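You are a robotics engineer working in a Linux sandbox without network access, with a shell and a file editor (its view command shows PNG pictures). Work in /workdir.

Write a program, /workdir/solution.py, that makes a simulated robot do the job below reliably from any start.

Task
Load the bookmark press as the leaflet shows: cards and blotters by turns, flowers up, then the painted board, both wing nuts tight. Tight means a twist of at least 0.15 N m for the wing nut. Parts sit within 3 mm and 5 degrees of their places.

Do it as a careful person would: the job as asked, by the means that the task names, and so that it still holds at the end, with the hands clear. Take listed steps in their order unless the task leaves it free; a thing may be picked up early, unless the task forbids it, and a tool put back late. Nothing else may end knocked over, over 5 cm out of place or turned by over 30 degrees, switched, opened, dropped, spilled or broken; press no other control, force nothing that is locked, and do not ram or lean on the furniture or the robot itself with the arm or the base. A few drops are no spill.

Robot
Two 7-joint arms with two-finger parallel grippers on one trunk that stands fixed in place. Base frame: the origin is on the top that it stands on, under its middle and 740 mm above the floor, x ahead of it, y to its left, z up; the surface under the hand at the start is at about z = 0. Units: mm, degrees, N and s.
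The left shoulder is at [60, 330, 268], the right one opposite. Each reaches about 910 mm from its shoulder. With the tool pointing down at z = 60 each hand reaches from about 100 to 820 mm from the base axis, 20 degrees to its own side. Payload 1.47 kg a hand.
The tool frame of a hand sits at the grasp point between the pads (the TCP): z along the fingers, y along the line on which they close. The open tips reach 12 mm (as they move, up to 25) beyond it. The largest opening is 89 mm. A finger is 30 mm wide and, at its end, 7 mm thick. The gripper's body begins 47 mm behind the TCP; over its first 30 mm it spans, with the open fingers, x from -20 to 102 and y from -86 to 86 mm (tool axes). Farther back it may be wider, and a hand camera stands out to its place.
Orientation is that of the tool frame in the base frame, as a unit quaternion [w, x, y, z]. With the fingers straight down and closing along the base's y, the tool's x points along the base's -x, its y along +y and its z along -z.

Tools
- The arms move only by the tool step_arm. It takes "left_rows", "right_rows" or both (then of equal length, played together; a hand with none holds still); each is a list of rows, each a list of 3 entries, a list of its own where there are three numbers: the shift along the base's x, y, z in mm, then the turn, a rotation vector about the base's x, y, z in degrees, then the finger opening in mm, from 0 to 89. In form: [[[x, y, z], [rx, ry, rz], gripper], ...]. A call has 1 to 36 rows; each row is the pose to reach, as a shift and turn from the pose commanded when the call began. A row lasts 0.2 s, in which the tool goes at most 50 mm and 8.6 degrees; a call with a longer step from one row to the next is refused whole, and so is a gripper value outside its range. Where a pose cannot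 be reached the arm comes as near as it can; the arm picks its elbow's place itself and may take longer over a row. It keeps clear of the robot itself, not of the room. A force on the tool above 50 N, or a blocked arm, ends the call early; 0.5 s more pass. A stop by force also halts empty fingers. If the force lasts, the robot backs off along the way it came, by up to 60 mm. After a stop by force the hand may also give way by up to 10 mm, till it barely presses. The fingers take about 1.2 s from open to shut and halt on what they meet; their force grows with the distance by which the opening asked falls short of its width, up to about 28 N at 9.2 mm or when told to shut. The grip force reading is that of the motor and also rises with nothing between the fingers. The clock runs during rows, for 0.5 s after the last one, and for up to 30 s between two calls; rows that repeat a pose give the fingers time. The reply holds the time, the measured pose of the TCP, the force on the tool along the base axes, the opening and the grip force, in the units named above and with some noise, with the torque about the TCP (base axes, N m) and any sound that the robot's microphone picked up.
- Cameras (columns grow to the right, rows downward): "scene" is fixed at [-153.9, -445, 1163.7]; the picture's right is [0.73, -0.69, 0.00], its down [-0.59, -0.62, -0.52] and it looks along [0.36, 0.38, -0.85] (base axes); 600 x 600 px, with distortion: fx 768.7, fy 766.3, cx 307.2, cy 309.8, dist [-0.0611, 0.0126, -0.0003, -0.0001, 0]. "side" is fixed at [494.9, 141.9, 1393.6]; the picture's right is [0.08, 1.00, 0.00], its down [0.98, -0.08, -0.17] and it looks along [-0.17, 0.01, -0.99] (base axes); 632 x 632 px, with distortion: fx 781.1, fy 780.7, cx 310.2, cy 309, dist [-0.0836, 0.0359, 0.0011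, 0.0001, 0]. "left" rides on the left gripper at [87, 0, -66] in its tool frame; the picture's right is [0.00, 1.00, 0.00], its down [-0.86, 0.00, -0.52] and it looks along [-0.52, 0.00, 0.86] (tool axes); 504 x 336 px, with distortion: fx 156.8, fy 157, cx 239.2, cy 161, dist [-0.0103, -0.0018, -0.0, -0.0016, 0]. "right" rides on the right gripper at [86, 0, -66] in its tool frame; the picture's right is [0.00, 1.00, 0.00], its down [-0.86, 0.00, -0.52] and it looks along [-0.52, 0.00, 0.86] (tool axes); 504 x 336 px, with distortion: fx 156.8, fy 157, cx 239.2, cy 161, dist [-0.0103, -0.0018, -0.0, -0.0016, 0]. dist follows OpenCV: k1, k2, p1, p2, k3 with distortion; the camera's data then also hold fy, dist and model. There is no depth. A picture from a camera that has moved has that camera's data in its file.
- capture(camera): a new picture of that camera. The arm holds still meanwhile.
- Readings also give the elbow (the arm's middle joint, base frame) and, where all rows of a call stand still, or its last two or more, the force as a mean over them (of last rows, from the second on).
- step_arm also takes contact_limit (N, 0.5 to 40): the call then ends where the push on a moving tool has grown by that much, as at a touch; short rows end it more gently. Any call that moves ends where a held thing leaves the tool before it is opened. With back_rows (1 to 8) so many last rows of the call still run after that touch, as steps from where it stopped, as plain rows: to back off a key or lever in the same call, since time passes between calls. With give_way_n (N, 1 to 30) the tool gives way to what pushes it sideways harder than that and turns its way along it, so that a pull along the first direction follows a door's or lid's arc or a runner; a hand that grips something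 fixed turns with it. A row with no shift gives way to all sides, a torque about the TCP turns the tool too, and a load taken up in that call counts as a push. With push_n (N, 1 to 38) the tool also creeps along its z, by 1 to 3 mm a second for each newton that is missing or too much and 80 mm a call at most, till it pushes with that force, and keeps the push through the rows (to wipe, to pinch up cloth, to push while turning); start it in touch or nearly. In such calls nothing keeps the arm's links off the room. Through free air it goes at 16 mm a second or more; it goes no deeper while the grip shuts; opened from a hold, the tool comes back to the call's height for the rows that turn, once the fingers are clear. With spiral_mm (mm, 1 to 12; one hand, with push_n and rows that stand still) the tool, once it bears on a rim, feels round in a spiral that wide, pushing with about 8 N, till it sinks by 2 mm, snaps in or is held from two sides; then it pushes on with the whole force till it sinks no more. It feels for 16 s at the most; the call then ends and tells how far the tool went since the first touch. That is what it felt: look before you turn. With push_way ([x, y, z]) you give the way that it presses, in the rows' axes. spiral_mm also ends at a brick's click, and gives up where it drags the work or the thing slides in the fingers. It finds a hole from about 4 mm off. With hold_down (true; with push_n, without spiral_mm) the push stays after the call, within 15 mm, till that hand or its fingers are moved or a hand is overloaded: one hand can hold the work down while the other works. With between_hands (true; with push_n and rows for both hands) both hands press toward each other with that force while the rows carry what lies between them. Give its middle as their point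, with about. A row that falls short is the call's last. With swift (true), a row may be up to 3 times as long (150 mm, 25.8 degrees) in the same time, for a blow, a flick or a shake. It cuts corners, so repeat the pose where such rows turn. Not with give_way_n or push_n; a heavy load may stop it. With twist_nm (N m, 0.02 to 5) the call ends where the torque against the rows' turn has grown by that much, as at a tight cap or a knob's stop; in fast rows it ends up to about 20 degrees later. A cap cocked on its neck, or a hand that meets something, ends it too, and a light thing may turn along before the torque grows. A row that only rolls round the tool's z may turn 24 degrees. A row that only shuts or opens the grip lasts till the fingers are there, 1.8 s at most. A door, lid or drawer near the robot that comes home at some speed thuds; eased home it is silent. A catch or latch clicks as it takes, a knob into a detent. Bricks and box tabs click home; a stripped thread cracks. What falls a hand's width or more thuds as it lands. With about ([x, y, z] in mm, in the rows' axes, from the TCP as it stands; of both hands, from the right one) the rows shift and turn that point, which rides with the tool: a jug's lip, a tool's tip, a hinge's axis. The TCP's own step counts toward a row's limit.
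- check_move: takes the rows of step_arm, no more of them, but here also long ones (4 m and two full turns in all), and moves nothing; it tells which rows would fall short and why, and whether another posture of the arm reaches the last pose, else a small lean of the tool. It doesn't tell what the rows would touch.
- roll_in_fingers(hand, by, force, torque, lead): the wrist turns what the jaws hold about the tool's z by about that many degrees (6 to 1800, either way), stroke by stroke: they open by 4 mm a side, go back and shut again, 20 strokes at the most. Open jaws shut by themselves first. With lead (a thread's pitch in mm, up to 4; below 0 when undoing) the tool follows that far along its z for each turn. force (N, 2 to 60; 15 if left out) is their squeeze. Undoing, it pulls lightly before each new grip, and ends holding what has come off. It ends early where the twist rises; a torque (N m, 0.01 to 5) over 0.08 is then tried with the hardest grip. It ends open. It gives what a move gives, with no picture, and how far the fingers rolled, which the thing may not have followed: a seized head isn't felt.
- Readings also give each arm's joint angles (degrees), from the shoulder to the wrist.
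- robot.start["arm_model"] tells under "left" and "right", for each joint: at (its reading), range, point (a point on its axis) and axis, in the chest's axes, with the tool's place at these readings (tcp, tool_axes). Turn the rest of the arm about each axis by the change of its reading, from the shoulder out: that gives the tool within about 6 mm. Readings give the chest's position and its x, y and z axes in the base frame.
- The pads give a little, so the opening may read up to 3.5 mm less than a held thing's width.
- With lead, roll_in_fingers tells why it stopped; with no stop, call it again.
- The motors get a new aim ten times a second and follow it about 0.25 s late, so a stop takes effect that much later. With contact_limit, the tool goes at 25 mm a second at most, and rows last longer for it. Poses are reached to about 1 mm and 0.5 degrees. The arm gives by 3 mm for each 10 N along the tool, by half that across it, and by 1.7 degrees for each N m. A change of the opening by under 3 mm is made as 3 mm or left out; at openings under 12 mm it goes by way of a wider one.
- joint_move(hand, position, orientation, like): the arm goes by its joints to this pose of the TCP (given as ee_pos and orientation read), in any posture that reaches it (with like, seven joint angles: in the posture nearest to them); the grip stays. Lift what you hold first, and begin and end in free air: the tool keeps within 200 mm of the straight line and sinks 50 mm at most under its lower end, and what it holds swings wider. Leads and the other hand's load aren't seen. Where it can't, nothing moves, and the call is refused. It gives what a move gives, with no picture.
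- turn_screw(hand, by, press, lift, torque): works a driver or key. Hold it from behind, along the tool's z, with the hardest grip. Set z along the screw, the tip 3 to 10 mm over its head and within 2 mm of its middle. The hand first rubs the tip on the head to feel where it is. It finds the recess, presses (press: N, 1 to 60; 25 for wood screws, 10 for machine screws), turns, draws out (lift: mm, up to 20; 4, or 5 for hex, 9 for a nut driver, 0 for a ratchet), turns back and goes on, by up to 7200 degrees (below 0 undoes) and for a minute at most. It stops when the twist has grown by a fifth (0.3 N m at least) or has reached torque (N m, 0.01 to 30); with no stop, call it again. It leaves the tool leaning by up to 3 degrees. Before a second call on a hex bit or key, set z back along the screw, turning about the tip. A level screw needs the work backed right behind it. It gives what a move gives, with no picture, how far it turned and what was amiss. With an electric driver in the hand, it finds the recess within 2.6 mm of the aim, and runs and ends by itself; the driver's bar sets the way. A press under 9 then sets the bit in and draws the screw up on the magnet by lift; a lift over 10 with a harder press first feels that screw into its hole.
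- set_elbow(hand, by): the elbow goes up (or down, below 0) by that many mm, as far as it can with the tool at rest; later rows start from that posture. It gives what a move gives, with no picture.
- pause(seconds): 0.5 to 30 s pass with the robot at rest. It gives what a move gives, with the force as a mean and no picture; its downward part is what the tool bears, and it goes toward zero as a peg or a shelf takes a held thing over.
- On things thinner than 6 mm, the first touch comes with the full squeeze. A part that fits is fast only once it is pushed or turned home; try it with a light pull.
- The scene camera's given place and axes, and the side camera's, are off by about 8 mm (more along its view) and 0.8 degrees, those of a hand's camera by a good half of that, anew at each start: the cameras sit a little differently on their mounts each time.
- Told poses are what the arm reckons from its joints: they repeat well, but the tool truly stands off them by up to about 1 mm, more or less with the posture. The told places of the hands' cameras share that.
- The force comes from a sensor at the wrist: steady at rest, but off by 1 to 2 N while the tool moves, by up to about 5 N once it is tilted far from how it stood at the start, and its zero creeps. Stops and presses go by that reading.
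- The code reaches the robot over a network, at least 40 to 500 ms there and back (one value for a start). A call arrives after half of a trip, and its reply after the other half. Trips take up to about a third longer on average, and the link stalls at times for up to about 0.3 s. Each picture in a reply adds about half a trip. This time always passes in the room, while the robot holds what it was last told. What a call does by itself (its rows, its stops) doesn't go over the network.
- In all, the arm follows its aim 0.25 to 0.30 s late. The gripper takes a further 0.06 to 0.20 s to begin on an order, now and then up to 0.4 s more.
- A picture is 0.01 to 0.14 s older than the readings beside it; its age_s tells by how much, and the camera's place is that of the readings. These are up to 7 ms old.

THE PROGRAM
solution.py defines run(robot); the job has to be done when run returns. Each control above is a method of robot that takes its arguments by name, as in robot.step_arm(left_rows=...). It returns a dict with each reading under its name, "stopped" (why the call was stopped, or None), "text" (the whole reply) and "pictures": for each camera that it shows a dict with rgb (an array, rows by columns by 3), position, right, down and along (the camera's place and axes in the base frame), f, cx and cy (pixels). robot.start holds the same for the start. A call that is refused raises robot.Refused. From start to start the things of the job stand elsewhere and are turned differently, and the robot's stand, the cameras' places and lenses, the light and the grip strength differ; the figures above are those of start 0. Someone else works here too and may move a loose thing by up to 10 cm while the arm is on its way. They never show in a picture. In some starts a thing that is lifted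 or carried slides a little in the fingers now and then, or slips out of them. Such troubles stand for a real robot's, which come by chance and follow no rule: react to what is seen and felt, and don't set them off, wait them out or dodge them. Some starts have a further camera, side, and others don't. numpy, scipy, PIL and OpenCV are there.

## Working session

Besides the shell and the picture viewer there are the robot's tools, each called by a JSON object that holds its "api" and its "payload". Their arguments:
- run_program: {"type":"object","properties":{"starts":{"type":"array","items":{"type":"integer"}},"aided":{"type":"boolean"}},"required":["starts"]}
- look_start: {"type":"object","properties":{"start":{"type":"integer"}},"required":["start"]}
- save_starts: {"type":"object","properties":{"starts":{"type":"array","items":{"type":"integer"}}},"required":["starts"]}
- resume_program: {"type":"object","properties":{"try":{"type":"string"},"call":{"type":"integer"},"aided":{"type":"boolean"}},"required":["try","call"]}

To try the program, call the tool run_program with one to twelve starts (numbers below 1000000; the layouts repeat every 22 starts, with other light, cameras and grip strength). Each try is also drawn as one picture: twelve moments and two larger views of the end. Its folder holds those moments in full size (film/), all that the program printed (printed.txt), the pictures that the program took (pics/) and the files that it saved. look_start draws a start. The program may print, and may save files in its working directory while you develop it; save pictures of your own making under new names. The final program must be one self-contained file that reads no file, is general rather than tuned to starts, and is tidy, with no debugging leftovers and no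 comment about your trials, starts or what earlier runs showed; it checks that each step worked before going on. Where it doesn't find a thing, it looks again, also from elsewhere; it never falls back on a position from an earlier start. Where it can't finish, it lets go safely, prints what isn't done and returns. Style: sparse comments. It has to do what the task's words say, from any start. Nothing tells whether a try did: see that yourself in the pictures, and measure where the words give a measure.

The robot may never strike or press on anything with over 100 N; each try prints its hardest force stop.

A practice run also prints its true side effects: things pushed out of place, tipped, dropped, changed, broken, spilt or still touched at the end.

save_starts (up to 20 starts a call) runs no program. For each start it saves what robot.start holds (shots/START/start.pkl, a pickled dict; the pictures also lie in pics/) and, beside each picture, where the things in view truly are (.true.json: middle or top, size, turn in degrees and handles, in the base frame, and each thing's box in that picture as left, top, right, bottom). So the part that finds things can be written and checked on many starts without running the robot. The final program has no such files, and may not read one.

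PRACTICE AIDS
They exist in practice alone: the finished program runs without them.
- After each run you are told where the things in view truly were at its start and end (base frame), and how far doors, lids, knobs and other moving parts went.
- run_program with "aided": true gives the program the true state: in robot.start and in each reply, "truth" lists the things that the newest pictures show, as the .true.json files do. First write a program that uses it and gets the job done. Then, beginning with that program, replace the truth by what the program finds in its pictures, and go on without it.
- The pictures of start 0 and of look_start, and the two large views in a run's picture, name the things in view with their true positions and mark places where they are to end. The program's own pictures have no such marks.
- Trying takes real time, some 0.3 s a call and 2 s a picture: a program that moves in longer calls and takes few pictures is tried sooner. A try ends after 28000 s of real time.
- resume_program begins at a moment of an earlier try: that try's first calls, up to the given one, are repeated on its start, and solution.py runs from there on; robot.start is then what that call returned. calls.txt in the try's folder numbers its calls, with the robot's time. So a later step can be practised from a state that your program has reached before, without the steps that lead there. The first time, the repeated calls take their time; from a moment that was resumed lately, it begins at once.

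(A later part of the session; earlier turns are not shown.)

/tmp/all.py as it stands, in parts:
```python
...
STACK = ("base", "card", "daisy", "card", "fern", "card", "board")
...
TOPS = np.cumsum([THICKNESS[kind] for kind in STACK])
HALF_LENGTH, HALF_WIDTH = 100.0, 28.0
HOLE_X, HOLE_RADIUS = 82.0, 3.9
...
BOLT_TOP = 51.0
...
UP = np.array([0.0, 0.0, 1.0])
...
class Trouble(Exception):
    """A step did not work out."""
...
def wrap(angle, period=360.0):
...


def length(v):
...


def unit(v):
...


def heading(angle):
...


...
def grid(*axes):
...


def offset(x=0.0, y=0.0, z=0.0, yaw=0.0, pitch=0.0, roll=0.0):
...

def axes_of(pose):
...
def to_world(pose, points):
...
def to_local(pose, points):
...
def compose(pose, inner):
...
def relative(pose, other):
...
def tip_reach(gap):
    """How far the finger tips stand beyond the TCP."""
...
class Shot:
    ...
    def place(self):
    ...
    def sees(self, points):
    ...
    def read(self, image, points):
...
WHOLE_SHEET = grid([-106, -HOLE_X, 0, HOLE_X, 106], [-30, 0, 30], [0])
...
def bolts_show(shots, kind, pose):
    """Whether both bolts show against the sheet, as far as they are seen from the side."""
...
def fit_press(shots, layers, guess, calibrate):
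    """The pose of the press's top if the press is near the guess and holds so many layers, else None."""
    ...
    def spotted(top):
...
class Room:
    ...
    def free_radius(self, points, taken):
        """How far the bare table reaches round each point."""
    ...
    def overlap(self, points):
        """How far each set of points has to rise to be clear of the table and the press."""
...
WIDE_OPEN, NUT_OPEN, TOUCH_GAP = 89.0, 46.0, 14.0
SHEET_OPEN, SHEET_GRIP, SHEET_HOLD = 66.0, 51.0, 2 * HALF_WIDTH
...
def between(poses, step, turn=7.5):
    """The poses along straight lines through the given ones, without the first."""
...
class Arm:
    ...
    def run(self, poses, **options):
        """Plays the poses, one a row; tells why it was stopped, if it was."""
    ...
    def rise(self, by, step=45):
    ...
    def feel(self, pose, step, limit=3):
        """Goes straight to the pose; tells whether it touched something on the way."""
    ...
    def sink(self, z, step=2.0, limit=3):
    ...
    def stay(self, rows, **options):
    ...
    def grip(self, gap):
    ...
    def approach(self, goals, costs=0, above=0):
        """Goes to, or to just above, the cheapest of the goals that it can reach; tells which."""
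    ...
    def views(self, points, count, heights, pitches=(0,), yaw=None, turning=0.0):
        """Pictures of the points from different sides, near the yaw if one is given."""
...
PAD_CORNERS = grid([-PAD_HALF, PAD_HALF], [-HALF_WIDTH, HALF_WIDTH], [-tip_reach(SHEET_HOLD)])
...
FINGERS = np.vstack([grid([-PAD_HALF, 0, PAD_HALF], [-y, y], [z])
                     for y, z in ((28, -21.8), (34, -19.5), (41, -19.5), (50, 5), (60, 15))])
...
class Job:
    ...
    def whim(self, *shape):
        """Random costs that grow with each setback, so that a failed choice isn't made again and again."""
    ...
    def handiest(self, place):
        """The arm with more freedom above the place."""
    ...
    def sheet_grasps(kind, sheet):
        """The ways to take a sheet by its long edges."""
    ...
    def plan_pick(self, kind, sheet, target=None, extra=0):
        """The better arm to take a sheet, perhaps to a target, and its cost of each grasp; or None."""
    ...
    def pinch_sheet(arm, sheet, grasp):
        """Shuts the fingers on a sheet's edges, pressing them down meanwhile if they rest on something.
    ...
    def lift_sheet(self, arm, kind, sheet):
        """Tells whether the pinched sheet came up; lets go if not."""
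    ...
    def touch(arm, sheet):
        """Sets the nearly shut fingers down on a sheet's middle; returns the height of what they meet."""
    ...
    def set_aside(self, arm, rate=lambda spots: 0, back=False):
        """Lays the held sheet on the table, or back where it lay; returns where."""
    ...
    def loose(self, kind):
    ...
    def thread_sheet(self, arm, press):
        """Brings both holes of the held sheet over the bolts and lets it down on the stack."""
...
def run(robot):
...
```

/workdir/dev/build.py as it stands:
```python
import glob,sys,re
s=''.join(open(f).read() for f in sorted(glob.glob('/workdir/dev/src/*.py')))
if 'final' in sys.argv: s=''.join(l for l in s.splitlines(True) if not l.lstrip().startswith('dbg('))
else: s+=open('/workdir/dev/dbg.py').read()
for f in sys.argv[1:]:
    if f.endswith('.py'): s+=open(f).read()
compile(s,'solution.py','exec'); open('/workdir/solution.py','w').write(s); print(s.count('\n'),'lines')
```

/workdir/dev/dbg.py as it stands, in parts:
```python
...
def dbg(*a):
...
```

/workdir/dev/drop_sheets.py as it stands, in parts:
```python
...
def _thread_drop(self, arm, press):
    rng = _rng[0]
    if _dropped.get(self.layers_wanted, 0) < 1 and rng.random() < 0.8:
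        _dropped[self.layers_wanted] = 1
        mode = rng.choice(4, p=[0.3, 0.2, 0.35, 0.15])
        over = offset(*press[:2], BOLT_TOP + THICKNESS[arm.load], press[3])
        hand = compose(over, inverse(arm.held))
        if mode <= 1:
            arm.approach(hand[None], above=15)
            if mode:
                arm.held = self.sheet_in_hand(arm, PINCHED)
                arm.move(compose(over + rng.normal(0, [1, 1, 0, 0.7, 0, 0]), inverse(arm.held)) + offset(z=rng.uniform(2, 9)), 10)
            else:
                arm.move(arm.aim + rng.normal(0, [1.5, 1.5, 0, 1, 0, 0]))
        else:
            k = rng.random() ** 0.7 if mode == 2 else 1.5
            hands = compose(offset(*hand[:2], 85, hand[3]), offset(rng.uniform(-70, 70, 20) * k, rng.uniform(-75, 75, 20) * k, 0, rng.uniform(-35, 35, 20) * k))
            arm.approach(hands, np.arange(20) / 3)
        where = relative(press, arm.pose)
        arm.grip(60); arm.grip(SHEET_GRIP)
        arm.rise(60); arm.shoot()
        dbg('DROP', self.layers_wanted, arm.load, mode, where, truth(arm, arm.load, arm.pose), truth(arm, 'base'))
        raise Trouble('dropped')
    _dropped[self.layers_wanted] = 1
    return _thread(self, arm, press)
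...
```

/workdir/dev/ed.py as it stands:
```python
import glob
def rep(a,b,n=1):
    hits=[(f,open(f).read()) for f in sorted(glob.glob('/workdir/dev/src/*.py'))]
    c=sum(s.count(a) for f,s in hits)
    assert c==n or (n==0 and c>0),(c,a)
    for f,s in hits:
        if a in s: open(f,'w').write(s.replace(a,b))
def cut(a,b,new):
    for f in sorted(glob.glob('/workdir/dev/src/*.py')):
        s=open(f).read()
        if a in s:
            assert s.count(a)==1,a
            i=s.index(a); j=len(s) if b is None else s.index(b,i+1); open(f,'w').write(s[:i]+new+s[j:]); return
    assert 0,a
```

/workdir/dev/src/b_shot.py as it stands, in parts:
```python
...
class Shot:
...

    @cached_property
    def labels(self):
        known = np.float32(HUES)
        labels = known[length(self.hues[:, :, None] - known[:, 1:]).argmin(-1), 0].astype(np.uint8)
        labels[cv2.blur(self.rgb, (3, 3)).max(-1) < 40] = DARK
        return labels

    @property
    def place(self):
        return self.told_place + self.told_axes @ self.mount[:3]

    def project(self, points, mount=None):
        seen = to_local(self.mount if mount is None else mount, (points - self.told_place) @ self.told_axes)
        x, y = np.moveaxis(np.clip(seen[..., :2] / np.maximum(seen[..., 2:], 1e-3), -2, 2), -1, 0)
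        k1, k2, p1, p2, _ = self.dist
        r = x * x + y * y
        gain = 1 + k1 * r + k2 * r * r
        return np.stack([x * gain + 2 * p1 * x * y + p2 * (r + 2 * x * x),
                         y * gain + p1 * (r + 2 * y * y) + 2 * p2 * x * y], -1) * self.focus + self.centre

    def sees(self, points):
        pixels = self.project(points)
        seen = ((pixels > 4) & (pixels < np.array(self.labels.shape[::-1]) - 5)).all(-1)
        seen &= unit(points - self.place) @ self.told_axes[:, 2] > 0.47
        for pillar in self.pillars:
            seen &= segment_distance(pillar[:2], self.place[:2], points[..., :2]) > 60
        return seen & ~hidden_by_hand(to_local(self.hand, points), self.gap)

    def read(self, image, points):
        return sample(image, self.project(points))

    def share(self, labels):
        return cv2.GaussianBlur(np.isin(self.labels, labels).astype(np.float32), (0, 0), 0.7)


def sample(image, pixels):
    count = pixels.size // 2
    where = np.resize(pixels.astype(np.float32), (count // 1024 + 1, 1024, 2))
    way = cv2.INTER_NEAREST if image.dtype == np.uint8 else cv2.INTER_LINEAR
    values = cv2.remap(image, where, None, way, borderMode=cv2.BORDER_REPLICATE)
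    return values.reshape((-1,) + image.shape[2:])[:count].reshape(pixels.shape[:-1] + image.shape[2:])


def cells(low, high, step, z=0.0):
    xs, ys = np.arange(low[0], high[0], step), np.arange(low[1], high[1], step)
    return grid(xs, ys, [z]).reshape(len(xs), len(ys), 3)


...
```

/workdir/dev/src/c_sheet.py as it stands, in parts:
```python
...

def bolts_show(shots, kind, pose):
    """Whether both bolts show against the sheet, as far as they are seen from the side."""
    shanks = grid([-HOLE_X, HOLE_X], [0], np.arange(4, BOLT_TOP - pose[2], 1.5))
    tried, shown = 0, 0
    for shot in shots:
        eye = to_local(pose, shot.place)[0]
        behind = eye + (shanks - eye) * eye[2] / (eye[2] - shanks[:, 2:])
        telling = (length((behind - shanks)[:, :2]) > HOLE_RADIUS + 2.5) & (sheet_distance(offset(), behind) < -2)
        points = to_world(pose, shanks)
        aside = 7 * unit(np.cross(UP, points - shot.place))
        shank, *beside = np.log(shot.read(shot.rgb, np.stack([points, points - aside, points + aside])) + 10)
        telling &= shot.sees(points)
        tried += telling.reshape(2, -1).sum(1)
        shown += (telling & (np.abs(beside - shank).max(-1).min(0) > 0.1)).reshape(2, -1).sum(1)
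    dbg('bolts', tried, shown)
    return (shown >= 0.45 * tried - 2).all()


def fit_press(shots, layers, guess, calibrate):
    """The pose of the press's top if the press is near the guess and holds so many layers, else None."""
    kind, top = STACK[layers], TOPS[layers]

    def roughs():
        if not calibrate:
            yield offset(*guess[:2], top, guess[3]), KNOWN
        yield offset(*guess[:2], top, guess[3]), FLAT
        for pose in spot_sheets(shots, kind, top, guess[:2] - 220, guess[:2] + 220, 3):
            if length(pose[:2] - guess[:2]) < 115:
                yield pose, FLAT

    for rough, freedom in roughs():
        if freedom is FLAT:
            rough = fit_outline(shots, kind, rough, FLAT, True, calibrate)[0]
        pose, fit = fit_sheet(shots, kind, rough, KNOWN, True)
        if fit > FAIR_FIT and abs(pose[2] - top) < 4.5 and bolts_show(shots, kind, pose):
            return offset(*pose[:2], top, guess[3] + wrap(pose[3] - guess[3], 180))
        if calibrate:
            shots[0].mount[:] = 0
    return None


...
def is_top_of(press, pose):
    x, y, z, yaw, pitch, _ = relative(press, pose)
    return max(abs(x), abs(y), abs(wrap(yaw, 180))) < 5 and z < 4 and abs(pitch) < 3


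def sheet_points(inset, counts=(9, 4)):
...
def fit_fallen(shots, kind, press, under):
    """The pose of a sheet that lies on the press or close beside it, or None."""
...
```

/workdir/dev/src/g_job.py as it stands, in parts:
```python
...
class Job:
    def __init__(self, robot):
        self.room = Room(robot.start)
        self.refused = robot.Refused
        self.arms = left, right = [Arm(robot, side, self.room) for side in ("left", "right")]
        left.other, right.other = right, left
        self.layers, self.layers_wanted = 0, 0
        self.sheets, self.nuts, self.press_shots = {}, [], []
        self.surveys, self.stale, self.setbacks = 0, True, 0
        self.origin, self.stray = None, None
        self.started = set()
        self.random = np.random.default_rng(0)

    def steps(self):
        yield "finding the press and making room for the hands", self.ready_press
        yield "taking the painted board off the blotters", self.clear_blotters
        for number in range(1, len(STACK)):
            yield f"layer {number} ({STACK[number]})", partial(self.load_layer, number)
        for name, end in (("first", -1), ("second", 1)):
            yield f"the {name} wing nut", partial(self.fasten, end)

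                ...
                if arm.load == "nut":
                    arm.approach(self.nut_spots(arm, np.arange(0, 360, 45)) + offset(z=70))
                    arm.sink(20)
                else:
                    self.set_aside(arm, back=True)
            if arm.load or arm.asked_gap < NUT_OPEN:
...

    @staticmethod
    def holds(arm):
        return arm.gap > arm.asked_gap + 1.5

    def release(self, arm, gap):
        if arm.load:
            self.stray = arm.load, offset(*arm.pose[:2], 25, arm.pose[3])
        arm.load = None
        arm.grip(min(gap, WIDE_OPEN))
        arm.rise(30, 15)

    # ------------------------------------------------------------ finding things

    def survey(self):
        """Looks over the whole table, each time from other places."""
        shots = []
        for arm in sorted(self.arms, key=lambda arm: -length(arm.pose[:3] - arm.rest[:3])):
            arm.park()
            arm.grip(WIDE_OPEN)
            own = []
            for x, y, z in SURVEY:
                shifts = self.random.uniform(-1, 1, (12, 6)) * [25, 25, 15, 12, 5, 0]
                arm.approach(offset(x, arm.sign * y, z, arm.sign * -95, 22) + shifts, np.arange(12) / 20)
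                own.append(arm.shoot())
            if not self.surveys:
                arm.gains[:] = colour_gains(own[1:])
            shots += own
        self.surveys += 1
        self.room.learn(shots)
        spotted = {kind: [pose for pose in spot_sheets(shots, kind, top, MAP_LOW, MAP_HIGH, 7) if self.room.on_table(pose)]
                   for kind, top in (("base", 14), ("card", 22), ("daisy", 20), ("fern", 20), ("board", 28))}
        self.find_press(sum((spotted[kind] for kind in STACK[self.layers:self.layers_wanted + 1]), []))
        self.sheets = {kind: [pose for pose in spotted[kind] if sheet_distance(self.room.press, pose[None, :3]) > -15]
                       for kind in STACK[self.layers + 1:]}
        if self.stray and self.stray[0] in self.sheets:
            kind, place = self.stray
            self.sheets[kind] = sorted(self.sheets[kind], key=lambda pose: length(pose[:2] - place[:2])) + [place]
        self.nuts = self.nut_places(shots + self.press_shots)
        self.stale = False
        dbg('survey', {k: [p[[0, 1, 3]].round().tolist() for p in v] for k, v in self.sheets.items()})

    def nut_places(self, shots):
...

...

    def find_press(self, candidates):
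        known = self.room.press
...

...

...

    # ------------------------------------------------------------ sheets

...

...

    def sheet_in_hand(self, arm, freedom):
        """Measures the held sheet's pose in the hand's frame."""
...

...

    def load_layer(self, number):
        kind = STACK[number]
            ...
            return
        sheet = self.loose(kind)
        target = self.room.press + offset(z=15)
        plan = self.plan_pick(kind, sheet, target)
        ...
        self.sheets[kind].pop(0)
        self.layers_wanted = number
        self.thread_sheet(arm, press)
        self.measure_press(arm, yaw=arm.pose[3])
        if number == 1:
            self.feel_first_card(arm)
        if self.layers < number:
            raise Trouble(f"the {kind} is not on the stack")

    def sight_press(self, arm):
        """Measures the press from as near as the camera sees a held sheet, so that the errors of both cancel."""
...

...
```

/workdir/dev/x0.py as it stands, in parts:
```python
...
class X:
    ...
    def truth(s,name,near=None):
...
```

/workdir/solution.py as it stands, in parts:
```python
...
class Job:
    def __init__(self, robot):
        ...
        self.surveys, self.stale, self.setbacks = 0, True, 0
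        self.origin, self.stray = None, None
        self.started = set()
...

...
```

```bash
cd /workdir && cp -r dev/src dev/src_030 && cat > /tmp/e1.py <<'EOF'
exec(open('dev/ed.py').read())
cut('def bolts_show(','def fit_press(','''def bolts_show(shots, pose):
    """Whether a bolt stands in each hole: its shank differs from what shows to either side."""
    shanks = to_world(pose, grid([-HOLE_X, HOLE_X], [0], np.arange(6, BOLT_TOP - pose[2], 1.5)))
    tried, shown = 0, 0
    for shot in shots:
        aside = 7 * unit(np.cross(UP, shanks - shot.place))
        shank, *beside = np.log(shot.read(shot.rgb, np.stack([shanks, shanks - aside, shanks + aside])) + 10)
        seen = shot.sees(shanks)
        tried += seen.reshape(2, -1).sum(1)
        shown += (seen & (np.abs(beside - shank).max(-1).min(0) > 0.1)).reshape(2, -1).sum(1)
    dbg('bolts', tried, shown)
    return (shown >= 0.5 * tried).all()


''')
rep('and bolts_show(shots, kind, pose):','and (kind == "board" or bolts_show(shots, pose)):')
rep('return max(abs(x), abs(y), abs(wrap(yaw, 180))) < 5 and z < 4 and abs(pitch) < 3',
    'return abs(x) < 15 and abs(y) < 10 and z < 5 and abs(wrap(yaw, 180)) < 6 and abs(pitch) < 3')
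rep('self.layers, self.layers_wanted = 0, 0','self.layers = 0')
rep('''        self.find_press(sum((spotted[kind] for kind in STACK[self.layers:self.layers_wanted + 1]), []))
''','''        self.find_press(spotted)
''')
cut('    def find_press(','    # ------------------------------------------------------------ sheets','''    @property
    def sheet_astray(self):
        return self.stray is not None and self.stray[0] in STACK[self.layers + 1:]

    def find_press(self, spotted):
        """Finds the press among the spotted sheets. If a sheet went astray, its layers are counted anew."""
        known, doubtful = self.room.press, self.sheet_astray
        counts = [self.layers, self.layers + 1, self.layers - 1][:min(3, self.layers + 2) if doubtful else 1]
        candidates = [pose for layers in counts for pose in spotted[STACK[layers]]]
        if known is not None:
            candidates = [known] + [pose for pose in candidates if 40 < length(pose[:2] - known[:2]) < 130]
        for pose in candidates[:5]:
            self.room.press = pose if known is None else offset(*pose[:3], known[3] + wrap(pose[3] - known[3], 180))
            arm = self.handiest(pose)
            with suppress(Trouble):
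                self.measure_press(arm, 2 + doubtful, counts=counts)
                if doubtful:
                    self.count_layers(arm)
                return
        self.room.press = known
        raise Trouble("the press is not to be seen")

    def measure_press(self, arm, views=2, yaw=None, counts=None):
        """Measures the press as this arm sees it. The first time, also the camera's mount."""
        for _ in range(3):
            guess = self.room.press
            points = to_world(guess, WHOLE_SHEET)
            if arm.calibrated:
                shots = arm.views(points, views, (110, 130, 150), yaw=yaw, turning=1.5 * (yaw is None))
            else:
                shots = arm.views(points, 3, (190,), (0, 20), turning=1.5) + arm.views(points, 4, (75,), turning=1.5)
            if not any(self.read_press(arm, shots, layers) for layers in counts or [self.layers]):
                break
            if length(relative(guess, self.room.press)) < 20:
                arm.calibrated = True
                return self.room.press
        raise Trouble("the press is not as it should be")

    def read_press(self, arm, shots, layers):
        """Notes the press's pose if the pictures show it with so many layers."""
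        press = fit_press(shots, layers, self.room.press, not arm.calibrated)
        if press is not None:
            dbg('press', arm.side, layers, press, '' if arm.calibrated else arm.mount, truth(arm, 'base'))
            self.room.press, self.press_shots = press, shots
        return press is not None

    def count_layers(self, arm):
        """Tells by the height of the stack how many layers lie on it."""
        misses = np.abs(self.touch(arm, self.room.press) - TOPS)
        dbg('felt', arm.pose[2] - 25.1)
        arm.rise(50)
        if misses.min() > 1.2:
            raise Trouble("the stack is not as high as it should be")
        self.layers = int(misses.argmin())
        self.room.press = offset(*self.room.press[:2], TOPS[self.layers], self.room.press[3])

''')
rep('partial(self.load_layer, number)','partial(self.load_up_to, number)')
cut('    def load_layer(','        sheet = self.loose(kind)\n        target','''    def load_up_to(self, number):
        while self.layers < number:
            self.load_layer(self.layers + 1)

    def load_layer(self, number):
        kind = STACK[number]
''')
cut('        self.layers_wanted = number\n','    def sight_press','''        self.thread_sheet(arm, press)
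        self.count_layers(arm)
        if self.layers != number:
            raise Trouble(f"the {kind} is not on the stack")

''')
EOF
python /tmp/e1.py && grep -n "layers_wanted\|feel_first" dev/src/*.py; cat runs/023_start*/out.txt | grep "^stroke 1 " | head -30 | cut -c1-200; cat runs/030_*/out.txt | grep '^felt' | sort | uniq -c
```

```text
dev/src/g_job.py:304:            if self.read_press(arm, shots) and self.layers == self.layers_wanted > 1 and STACK[self.layers] == kind:
stroke 1 [ 0.02 0.05 -0.03] ('T', [247.0, 88.0, 57.0], 150.0, 0) ('T', [242.0, 169.0, 37.0], -87.0, 0)
stroke 1 [ 0.02 0.08 -0.08] ('T', [236.0, 252.0, 57.0], 120.0, 0) ('T', [240.0, 170.0, 37.0], -88.0, 0)
stroke 1 [ 0. 0.09 -0.1 ] ('T', [178.0, 124.0, 57.0], 150.0, 0) ('T', [261.0, 124.0, 37.0], 0.0, 0)
stroke 1 [ 0.05 0. -0.01] ('T', [344.0, 121.0, 57.0], -120.0, 0) ('T', [263.0, 122.0, 37.0], 0.0, 0)
stroke 1 [ 0.06 0.05 -0.09] ('T', [330.0, 169.0, 57.0], 150.0, 0) ('T', [249.0, 161.0, 37.0], 5.0, 0)
stroke 1 [-0.08 0.16 -0.05] ('T', [165.0, 166.0, 57.0], 0.0, 0) ('T', [248.0, 170.0, 37.0], 2.0, 0)
stroke 1 [ 0.05 0.05 -0.04] ('T', [318.0, -156.0, 57.0], 120.0, 0) ('T', [388.0, -114.0, 37.0], -150.0, 0)
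stroke 1 [ 0.06 0.04 -0.06] ('T', [352.0, 30.0, 57.0], 150.0, 0) ('T', [382.0, 107.0, 37.0], 70.0, 0)
stroke 1 [ 0.13 0.01 -0.06] ('T', [389.0, 188.0, 57.0], -120.0, 0) ('T', [372.0, 107.0, 37.0], 77.0, 0)
stroke 1 [ 0.08 -0.02 -0.05] ('T', [369.0, 119.0, 57.0], -120.0, 0) ('T', [299.0, 161.0, 37.0], 150.0, 0)
stroke 1 [ 0.02 0.07 -0.07] ('T', [226.0, 205.0, 57.0], -60.0, 0) ('T', [296.0, 164.0, 37.0], 150.0, 0)
stroke 1 [ 0.05 -0. -0.05] ('T', [349.0, -236.0, 57.0], -90.0, 0) ('T', [349.0, -153.0, 37.0], 90.0, 0)
stroke 1 [ 0.07 0.01 -0.02] ('T', [350.0, -70.0, 57.0], 150.0, 0) ('T', [350.0, -152.0, 37.0], 90.0, 0)
stroke 1 [ 0.02 0.07 -0.05] ('T', [247.0, 76.0, 57.0], -30.0, 0) ('T', [325.0, 101.0, 37.0], -162.0, 0)
stroke 1 [ 0.03 0.04 -0.11] ('T', [396.0, 144.0, 57.0], -30.0, 0) ('T', [321.0, 110.0, 37.0], -155.0, 0)
stroke 1 [-0. 0.08 -0.06] ('T', [209.0, 45.0, 57.0], -30.0, 0) ('T', [289.0, 64.0, 37.0], -167.0, 0)
stroke 1 [ 0.04 0.06 -0.04] ('T', [285.0, 140.0, 57.0], 150.0, 0) ('T', [366.0, 124.0, 37.0], -12.0, 0)
stroke 1 [ 0.06 0.04 -0.07] ('T', [446.0, 106.0, 57.0], 120.0, 0) ('T', [366.0, 123.0, 37.0], -13.0, 0)
stroke 1 [ 0.04 0.06 -0.05] ('T', [323.0, 161.0, 57.0], 150.0, 0) ('T', [246.0, 135.0, 37.0], 18.0, 0)
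stroke 1 [ 0.01 0.07 -0.03] ('T', [166.0, 110.0, 57.0], 150.0, 0) ('T', [244.0, 134.0, 37.0], 17.0, 0)
stroke 1 [ 0.05 -0.03 -0.04] ('T', [371.0, 126.0, 57.0], -120.0, 0) ('T', [294.0, 151.0, 37.0], -17.0, 0)
stroke 1 [-0.02 0.07 -0.07] ('T', [214.0, 179.0, 57.0], -180.0, 0) ('T', [293.0, 154.0, 37.0], -18.0, 0)
      4 felt 14.100000000000001
      1 felt 14.199999999999996
      2 felt 14.299999999999997
      1 felt 14.399999999999999
      3 felt 17.9
      1 felt 18.0
      3 felt 18.1
      1 felt 18.199999999999996
      2 felt 18.299999999999997
      1 felt 18.4
      2 felt 22.0
      1 felt 22.1
```

```bash
cd /workdir && cat > /tmp/e2.py <<'EOF'
exec(open('dev/ed.py').read())
rep('''        """Finds the press among the spotted sheets. If a sheet went astray, its layers are counted anew."""
        known, doubtful = self.room.press, self.sheet_astray
''','''        """Finds the press among the spotted sheets. While it is being loaded, its layers are counted anew."""
        known, doubtful = self.room.press, self.sheet_astray or 0 < self.layers < len(STACK) - 1
''')
rep('''                    self.count_layers(arm)
                return
''','''                    self.count_layers(arm, self.room.press[2])
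                return
''')
rep('''    def count_layers(self, arm):
        """Tells by the height of the stack how many layers lie on it."""
        misses = np.abs(self.touch(arm, self.room.press) - TOPS)
''','''    def count_layers(self, arm, likely_height):
        """Tells by the height of the stack how many layers lie on it."""
        misses = np.abs(self.touch(arm, self.room.press, likely_height) - TOPS) - (TOPS == likely_height)
''')
rep('''        self.count_layers(arm)
        if self.layers != number''','''        self.count_layers(arm, TOPS[number])
        if self.layers != number''')
cut('''    @staticmethod
    def touch(''','    def sheet_in_hand','''    @staticmethod
    def touch(arm, place, height, yaws=(0, 180, 90, 270)):
        """Sets the nearly shut fingers down on something of about this height; returns the height that they feel."""
        reach = tip_reach(TOUCH_GAP)
        arm.grip(TOUCH_GAP)
        arm.approach(offset(*place[:2], BOLT_TOP + 10 + reach, place[3] + np.array(yaws)), np.array([0, 0, 1, 1]))
        if not arm.sink(height + 9 + reach, 4.5):
            arm.sink(reach, 1.5)
        return arm.pose[2] - reach

    def drag_sheet(self, arm, sheet, shift):
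        """Slides a sheet along under the finger tips; returns about where it then lies."""
        self.touch(arm, sheet + offset(*10 * unit(shift)), sheet[2])
        arm.stay(3, push_n=5)
        arm.run(between([arm.aim, arm.aim + offset(*shift)], 3), push_n=5)
        arm.rise(40, 20)
        return offset(*sheet[:3] + shift, sheet[3])

    def clear_press(self):
        """Takes away a sheet that has fallen on the press or against it."""
        missed = False
        for _ in range(8 * self.sheet_astray):
            kind, arm = self.stray[0], self.handiest(self.room.press)
            shots = arm.views(to_world(self.room.press, WHOLE_SHEET * [1.1, 2, 0]), 3, (130, 160), turning=1)
            self.read_press(arm, shots, self.layers)
            sheet = fit_fallen(shots, kind, self.room.press, STACK[self.layers])
            dbg('truly', truth(arm, kind, self.room.press if sheet is None else sheet), truth(arm, 'base'))
            if sheet is None:
                return
            grasps = self.sheet_grasps(kind, sheet)
            grasps[:, 2] += self.room.overlap(to_world(grasps, FINGERS))
            bites = -to_local(sheet, to_world(grasps, PAD_CORNERS))[..., 2].reshape(-1, 2, 2).min(1).max(1)
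            firm = bites > 1.2 + abs(sheet[5]) / 10
            plan = self.plan_pick(kind, sheet, extra=np.where(firm, np.maximum(0, 6 - bites) / 2, np.inf))
            dbg('bites', bites)
            if plan is None or missed and bites.max() < 5:
                self.part_from_press(arm, sheet)
                missed = False
                continue
            arm, costs = plan
            arm.asked_gap = SHEET_OPEN
            grasp = grasps[arm.approach(grasps, costs, above=55)]
            dbg('grasp', relative(sheet, grasp))
            self.pinch_sheet(arm, sheet, grasp - offset(z=1))
            missed = not self.lift_sheet(arm, kind, sheet)
            if not missed:
                high = arm.aim + offset(z=45)
                arm.run(between([arm.aim, high, np.r_[high[:5], 0]], 10))
                self.set_aside(arm)
                return

    def part_from_press(self, arm, sheet):
        """Pushes the sheet off the press, or drags it away, or the press from it if there is more room for that."""
        press = self.room.press
        x, y, _ = to_local(press, sheet[:3])[0]
        points = to_local(press, to_world(sheet, sheet_points(0, (21, 7))))
        over = points[(np.abs(points[:, :2]) < [62, HALF_WIDTH + 2]).all(1) & (points[:, 2] > 1)]
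        if len(over) and abs(y) > 22:
            way = np.sign(y) * heading(press[3] + 90)
            start = compose(press, offset(np.clip(over[:, 0].mean(), -48, 48), -14 * np.sign(y)))
            dbg('part sweep', relative(press, start))
            self.touch(arm, start, press[2], (90, 270, 0, 180))
            arm.rise(1.5)
            arm.feel(arm.aim + offset(*36 * way), 3, 8)
            arm.rise(40, 20)
            return
        away = axes_of(press) @ [x - np.clip(x, -72, 72), y, 0]
        shift = unit(away) * max(15, 80 - length(away))
        fronts = [to_world(pose, sheet_points(0, (9, 1)) * [1, 0, 0]) + way + 32 * unit(way)
                  for pose, way in ((sheet, shift), (press, -shift))]
        blocked = (self.room.free_radius(np.array(fronts), []) == 0).mean(1) + self.whim(2) / 4
        dbg('part', shift, blocked)
        if blocked[0] + abs(sheet[5]) / 100 < blocked[1] + 0.2:
            self.drag_sheet(arm, sheet, shift)
        else:
            self.room.press = self.drag_sheet(arm, press, -shift)

''')
EOF
python /tmp/e2.py && sed -n '/def sheet_points/,+2p' dev/src/c_sheet.py; for s in 5 11; do dev/ev.sh 030_start$s 'bolts\|survey\|bites' 170 | tail -42; echo; done
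```

```text
def sheet_points(inset, counts=(9, 4)):
    return grid(np.linspace(-1, 1, counts[0]), np.linspace(-1, 1, counts[1]), [0]) * [HALF_LENGTH - inset, HALF_WIDTH - inset, 0]

580 #95 press left 2 [ 290.99 190.14 20.5 -163.9 0. 0. ]  ('T', [291.0, 190.0, 25.0], 16.0, 0)
605 #97 press right 2 [ 291.28 190.92 20.5 -163.88 0. 0. ]  ('T', [291.0, 190.0, 25.0], 16.0, 0)
618 #100 sheet [346.13 126.14 4.53 14.59 -0.45 -2.26] ('T', [346.0, 125.0, 2.0], 14.0, 0)
621 #100 grasp [ 4. 0. 17.77 180. -0. 0. ] [0. 0. 0. 0. 0. 0. 0. 0. 0.01 0. 0. 0. 0. 0. 0. 0. 0. 0.04]
636 #103 threaded 0 [-0.28 0.03 -7.67 -0.13 -0.01 0.13] ('T', [291.0, 191.0, 45.0], 16.0, 0) ('T', [291.0, 190.0, 25.0], 16.0, 0)
649 #105 press right 3 [ 290.86 190.92 24.5 -163.96 0. 0. ]  ('T', [291.0, 190.0, 25.0], 16.0, 0)
650 #105 STEP layer 4 (fern) real 948
659 #107 press right 3 [ 290.89 191.16 24.5 -163.97 0. 0. ]  ('T', [291.0, 190.0, 25.0], 16.0, 0)
672 #110 sheet [329.31 -80.23 20.37 90.09 -0.25 -1.58] ('T', [329.0, -80.0, 19.0], -90.0, 0)
675 #110 grasp [ 4. -0.38 13.79 180. -0. -1.58] [0. 0. 0.14 0.4 0.46 0.47 0.31 0.04 0.04 0. 0. 0.01 0.26 0.29 0.39 0.36 0.09 0.26]
689 #113 threaded 0 [-0.44 0.61 -6.35 -0.1 -0.29 -0.2 ] ('T', [291.0, 190.0, 46.0], -164.0, 0) ('T', [291.0, 190.0, 25.0], 16.0, 0)
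702 #115 press right 4 [ 291.07 191. 27. -163.85 0. 0. ]  ('T', [291.0, 190.0, 25.0], 16.0, 0)
703 #115 STEP layer 5 (card) real 1001
715 #117 press left 4 [ 290.63 190.25 27. -163.92 0. 0. ]  ('T', [291.0, 190.0, 25.0], 16.0, 0)
728 #120 sheet [210.64 467.46 22.02 85.18 0.02 -0.58] ('T', [210.0, 468.0, 20.0], -95.0, 0)
731 #120 grasp [ 24. -0.13 12.8 180. -0. -0.58] [0. 0. 0.09 0.29 0.34 0.34 0.19 0.02 0.02 0. 0. 0. 0.17 0.23 0.24 0.26 0.06 0.17]
744 #122 DROP 5 card 0 [-25.07 -2.57 55.7 0.81 -0.21 -0.15] ('T', [291.0, 192.0, 42.0], -163.0, 8) ('T', [291.0, 190.0, 25.0], 16.0, 0)
745 #122 TROUBLE dropped
763 #125 press left 5 [ 292.07 189.49 31. -163.9 0. 0. ]  ('T', [291.0, 190.0, 25.0], 16.0, 0)
809 #135 press left 5 [ 294.61 190.47 31. -164.44 0. 0. ]  ('T', [291.0, 190.0, 25.0], 16.0, 0)
819 #135 STEP layer 6 (board) real 1142
831 #137 press right 5 [ 293.26 191.95 31. -163.84 0. 0. ]  ('T', [291.0, 190.0, 25.0], 16.0, 0)
844 #140 sheet [ 437.57 -293.79 11.66 -3.07 -0.21 0.28] ('T', [437.0, -294.0, 6.0], 177.0, 0)
847 #140 grasp [ 4. -0. 12.8 180. -0. 0. ] [0. 0. 0. 0. 0. 0. 0. 0. 0. 0. 0. 0. 0. 0. 0. 0. 0. 0.]
872 #143 sheet [ 383.18 -272.76 11.12 170.65 0.39 -0.4 ] ('T', [384.0, -273.0, 6.0], 171.0, 0)
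875 #143 grasp [-4. -0. 12.8 0. -0. 0. ] [0. 0. 0. 0. 0. 0. 0. 0. 0. 0. 0. 0. 0. 0. 0. 0. 0. 0.]
890 #146 DROP 6 board 1 [-2.94 -2.16 48. 0.55 0.34 0.05] ('T', [293.0, 190.0, 119.0], -164.0, 2) ('T', [291.0, 190.0, 25.0], 16.0, 0)
891 #146 TROUBLE dropped
914 #149 press left 5 [ 292.37 189.51 31. -164.12 0. 0. ]  ('T', [291.0, 190.0, 25.0], 16.0, 0)
915 #149 fallen board [ 2.12 -3.16 18.11 1.53 7.01 0.15] 0.07
916 #149 truly ('T', [384.0, -273.0, 6.0], 171.0, 0) ('T', [291.0, 190.0, 25.0], 16.0, 0)
920 #149 grasp [-4. 0.03 12.8 -0. 0. -0.15]
981 #159 TROUBLE the press is not to be seen
997 #162 fallen board [-4.16 0.12 10.12 -0.68 -0.04 0.23] -0.57
998 #162 truly ('T', [384.0, -273.0, 6.0], 171.0, 0) ('T', [291.0, 190.0, 25.0], 16.0, 0)
1047 #172 TROUBLE the press is not to be seen
1063 #175 fallen board [-4.02 -0.39 10.21 -0.35 -0.11 0.26] -0.63
1064 #175 truly ('T', [384.0, -273.0, 6.0], 171.0, 0) ('T', [291.0, 190.0, 25.0], 16.0, 0)
1112 #185 TROUBLE the press is not to be seen
1128 #188 fallen board [-4.1 0.02 10.18 0.05 -0.09 0.22] -0.58
1129 #188 truly ('T', [384.0, -273.0, 6.0], 171.0, 0) ('T', [291.0, 190.0, 25.0], 16.0, 0)
1178 #198 TROUBLE the press is not to be seen

256 #42 DROP 2 daisy 0 [-2.19 -0.88 64.4 0.05 -0.16 -0. ] ('T', [241.0, 168.0, 52.0], -87.0, 0) ('T', [242.0, 171.0, 25.0], -86.0, 0)
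257 #42 TROUBLE dropped
280 #45 fallen daisy [-1.3 0.66 35.96 -0.09 0.48 0.15] 0.63
281 #45 truly ('T', [241.0, 168.0, 52.0], -87.0, 0) ('T', [242.0, 171.0, 25.0], -86.0, 0)
285 #45 grasp [-4. 0.04 13.8 -0. -0. -0.15]
344 #55 press left 1 [241.81 170.9 18. 92.85 0. 0. ]  ('T', [242.0, 171.0, 25.0], -86.0, 0)
364 #57 press left 1 [241.82 170.88 18. 92.71 0. 0. ]  ('T', [242.0, 171.0, 25.0], -86.0, 0)
377 #60 sheet [400.87 168.97 2.62 107.81 0.08 0.73] ('T', [401.0, 169.0, 1.0], -72.0, 0)
380 #60 grasp [-4. -0. 19.68 0. -0. 0. ] [0. 0. 0. 0. 0. 0. 0. 0. 0. 0. 0. 0. 0. 0. 0. 0. 0. 0.03]
395 #63 threaded 0 [-0.16 -0.53 -6.36 -0.26 -0.03 0.15] ('T', [242.0, 171.0, 45.0], -87.0, 0) ('T', [242.0, 171.0, 25.0], -87.0, 0)
408 #65 press left 2 [241.24 171.31 20.5 92.44 0. 0. ]  ('T', [242.0, 171.0, 25.0], -87.0, 0)
409 #65 STEP layer 3 (card) real 603
418 #67 press left 2 [241.48 171.3 20.5 92.42 0. 0. ]  ('T', [242.0, 171.0, 25.0], -87.0, 0)
432 #70 sheet [341.89 466.82 22.09 96.81 0.2 1.06] ('T', [342.0, 467.0, 20.0], -83.0, 0)
435 #70 grasp [-4. 0.24 12.8 -0. -0. -1.06] [0. 0. 0. 0.23 0.34 0.34 0.32 0.08 0.25 0. 0. 0.13 0.39 0.44 0.46 0.29 0.03 0.03]
448 #72 DROP 3 card 0 [-6.02 0.12 63.5 0.89 0.08 -0.08] ('T', [242.0, 170.0, 23.0], -87.0, 0) ('T', [242.0, 171.0, 25.0], -87.0, 0)
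449 #72 TROUBLE dropped
470 #75 press left 3 [241.81 170.51 24.5 92.96 0. 0. ]  ('T', [242.0, 171.0, 25.0], -87.0, 0)
518 #85 press left 3 [242.01 170.34 24.5 92.98 0. 0. ]  ('T', [242.0, 171.0, 25.0], -87.0, 0)
528 #85 STEP layer 4 (fern) real 762
540 #87 press right 3 [241.79 170.6 24.5 93.3 0. 0. ]  ('T', [242.0, 171.0, 25.0], -87.0, 0)
554 #90 sheet [ 334.93 -127.51 21.24 83.92 -0.2 0.33] ('T', [335.0, -127.0, 19.0], -96.0, 0)
557 #90 grasp [ 4. 0.08 13.8 180. 0. 0.33] [0. 0. 0.13 0.37 0.46 0.46 0.29 0.03 0.04 0. 0. 0. 0.23 0.26 0.29 0.33 0.03 0.17]
569 #92 DROP 4 fern 3 [-28.93 2.89 60.1 10.83 0.16 0.02] ('T', [244.0, 194.0, 42.0], -75.0, 10) ('T', [242.0, 171.0, 25.0], -87.0, 0)
570 #92 TROUBLE dropped
589 #95 press left 4 [242.03 170.2 27. 92.83 0. 0. ]  ('T', [242.0, 171.0, 25.0], -87.0, 0)
635 #105 press left 4 [242.16 170.37 27. 92.81 0. 0. ]  ('T', [242.0, 171.0, 25.0], -87.0, 0)
645 #105 STEP layer 5 (card) real 911
654 #107 press left 4 [242. 170.5 27. 92.84 0. 0. ]  ('T', [242.0, 171.0, 25.0], -87.0, 0)
669 #110 sheet [256.3 456.09 21.72 96.84 0. 0.27] ('T', [256.0, 456.0, 20.0], -83.0, 0)
672 #110 grasp [-4. 0.06 12.8 0. 0. -0.27] [0. 0. 0. 0.17 0.24 0.21 0.23 0.05 0.16 0. 0. 0.09 0.27 0.29 0.32 0.22 0.02 0.01]
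688 #113 DROP 5 card 1 [-3.64 0.63 46.7 0.99 0.49 -0.15] ('T', [241.0, 170.0, 42.0], -86.0, 9) ('T', [242.0, 171.0, 25.0], -87.0, 0)
689 #113 TROUBLE dropped
710 #116 press left 5 [242.04 172.18 31. 93.07 0. 0. ]  ('T', [242.0, 171.0, 25.0], -87.0, 0)
762 #126 TROUBLE the press is not to be seen
809 #136 press left 5 [241.99 172.17 31. 93.09 0. 0. ]  ('T', [242.0, 171.0, 25.0], -87.0, 0)
819 #136 STEP layer 6 (board) real 1134
833 #138 TROUBLE the press is not as it should be
876 #148 TROUBLE the press is not to be seen
925 #158 TROUBLE the press is not to be seen
974 #168 TROUBLE the press is not to be seen
1024 #178 TROUBLE the press is not to be seen
```

```bash
cd /workdir && cat > /tmp/e3.py <<'EOF'
exec(open('dev/ed.py').read())
rep('''        misses = np.abs(self.touch(arm, self.room.press, likely_height) - TOPS) - (TOPS == likely_height)
        dbg('felt', arm.pose[2] - 25.1)
        arm.rise(50)
        if misses.min() > 1.2:
            raise Trouble("the stack is not as high as it should be")
        self.layers = int(misses.argmin())
        self.room.press = offset(*self.room.press[:2], TOPS[self.layers], self.room.press[3])
''','''        press = self.room.press
        height = self.touch(arm, press, likely_height)
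        dbg('felt', round(height, 1), likely_height)
        arm.rise(50)
        misses = np.abs(height - TOPS) - (TOPS == likely_height)
        if misses.min() > 1.2 or misses.argmin() > self.layers + 1:
            if height > TOPS[self.layers + 1]:
                self.felt_sheet = offset(*press[:2], height, press[3])
            raise Trouble("the stack is not as high as it should be")
        self.layers = int(misses.argmin())
        self.room.press = offset(*press[:2], TOPS[self.layers], press[3])
''')
rep('self.origin, self.stray = None, None','self.origin, self.stray, self.felt_sheet = None, None, None')
rep('''            if sheet is None:
                return
            grasps = self.sheet_grasps(kind, sheet)
            grasps[:, 2] +=''','''            sheet, self.felt_sheet = self.felt_sheet if sheet is None else sheet, None
            if sheet is None:
                return
            grasps = self.sheet_grasps(kind, sheet)
            grasps[:, 2] +=''')
EOF
python /tmp/e3.py && sed -i 's/self.layers_wanted/self.layers + 1/g' dev/drop_sheets.py && python dev/build.py dev/drop_sheets.py && python -m pyflakes solution.py 2>&1 | head
```

```text
1915 lines
python3.13: No module named pyflakes
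```

```bash
cd /workdir && cat > /tmp/e4.py <<'EOF'
exec(open('dev/ed.py').read())
rep('''        self.room.press = known
        raise Trouble("the press is not to be seen")''','''        self.room.press = known
        if self.sheet_astray:
            self.count_layers(self.handiest(known), known[2])
        raise Trouble("the press is not to be seen")''')
s=open('dev/drop_sheets.py').read()
s=s.replace("rng.choice(4, p=[0.3, 0.2, 0.35, 0.15])","rng.choice(5, p=[0.2, 0.2, 0.25, 0.08, 0.27])")
s=s.replace("""        else:
            k = rng""","""        elif mode == 4:
            hands = compose(offset(*hand[:2], 85, hand[3]), offset(rng.uniform(-25, 25, 20), rng.uniform(4, 45, 20) * rng.choice([-1, 1], 20), 0, rng.uniform(-3, 3, 20)))
            arm.approach(hands, np.arange(20) / 3)
        else:
            k = rng""")
s=s.replace("rng.random() < 0.8","rng.random() < 0.7")
open('dev/drop_sheets.py','w').write(s)
EOF
python /tmp/e4.py && python dev/build.py dev/drop_sheets.py
```

```text
1920 lines
```

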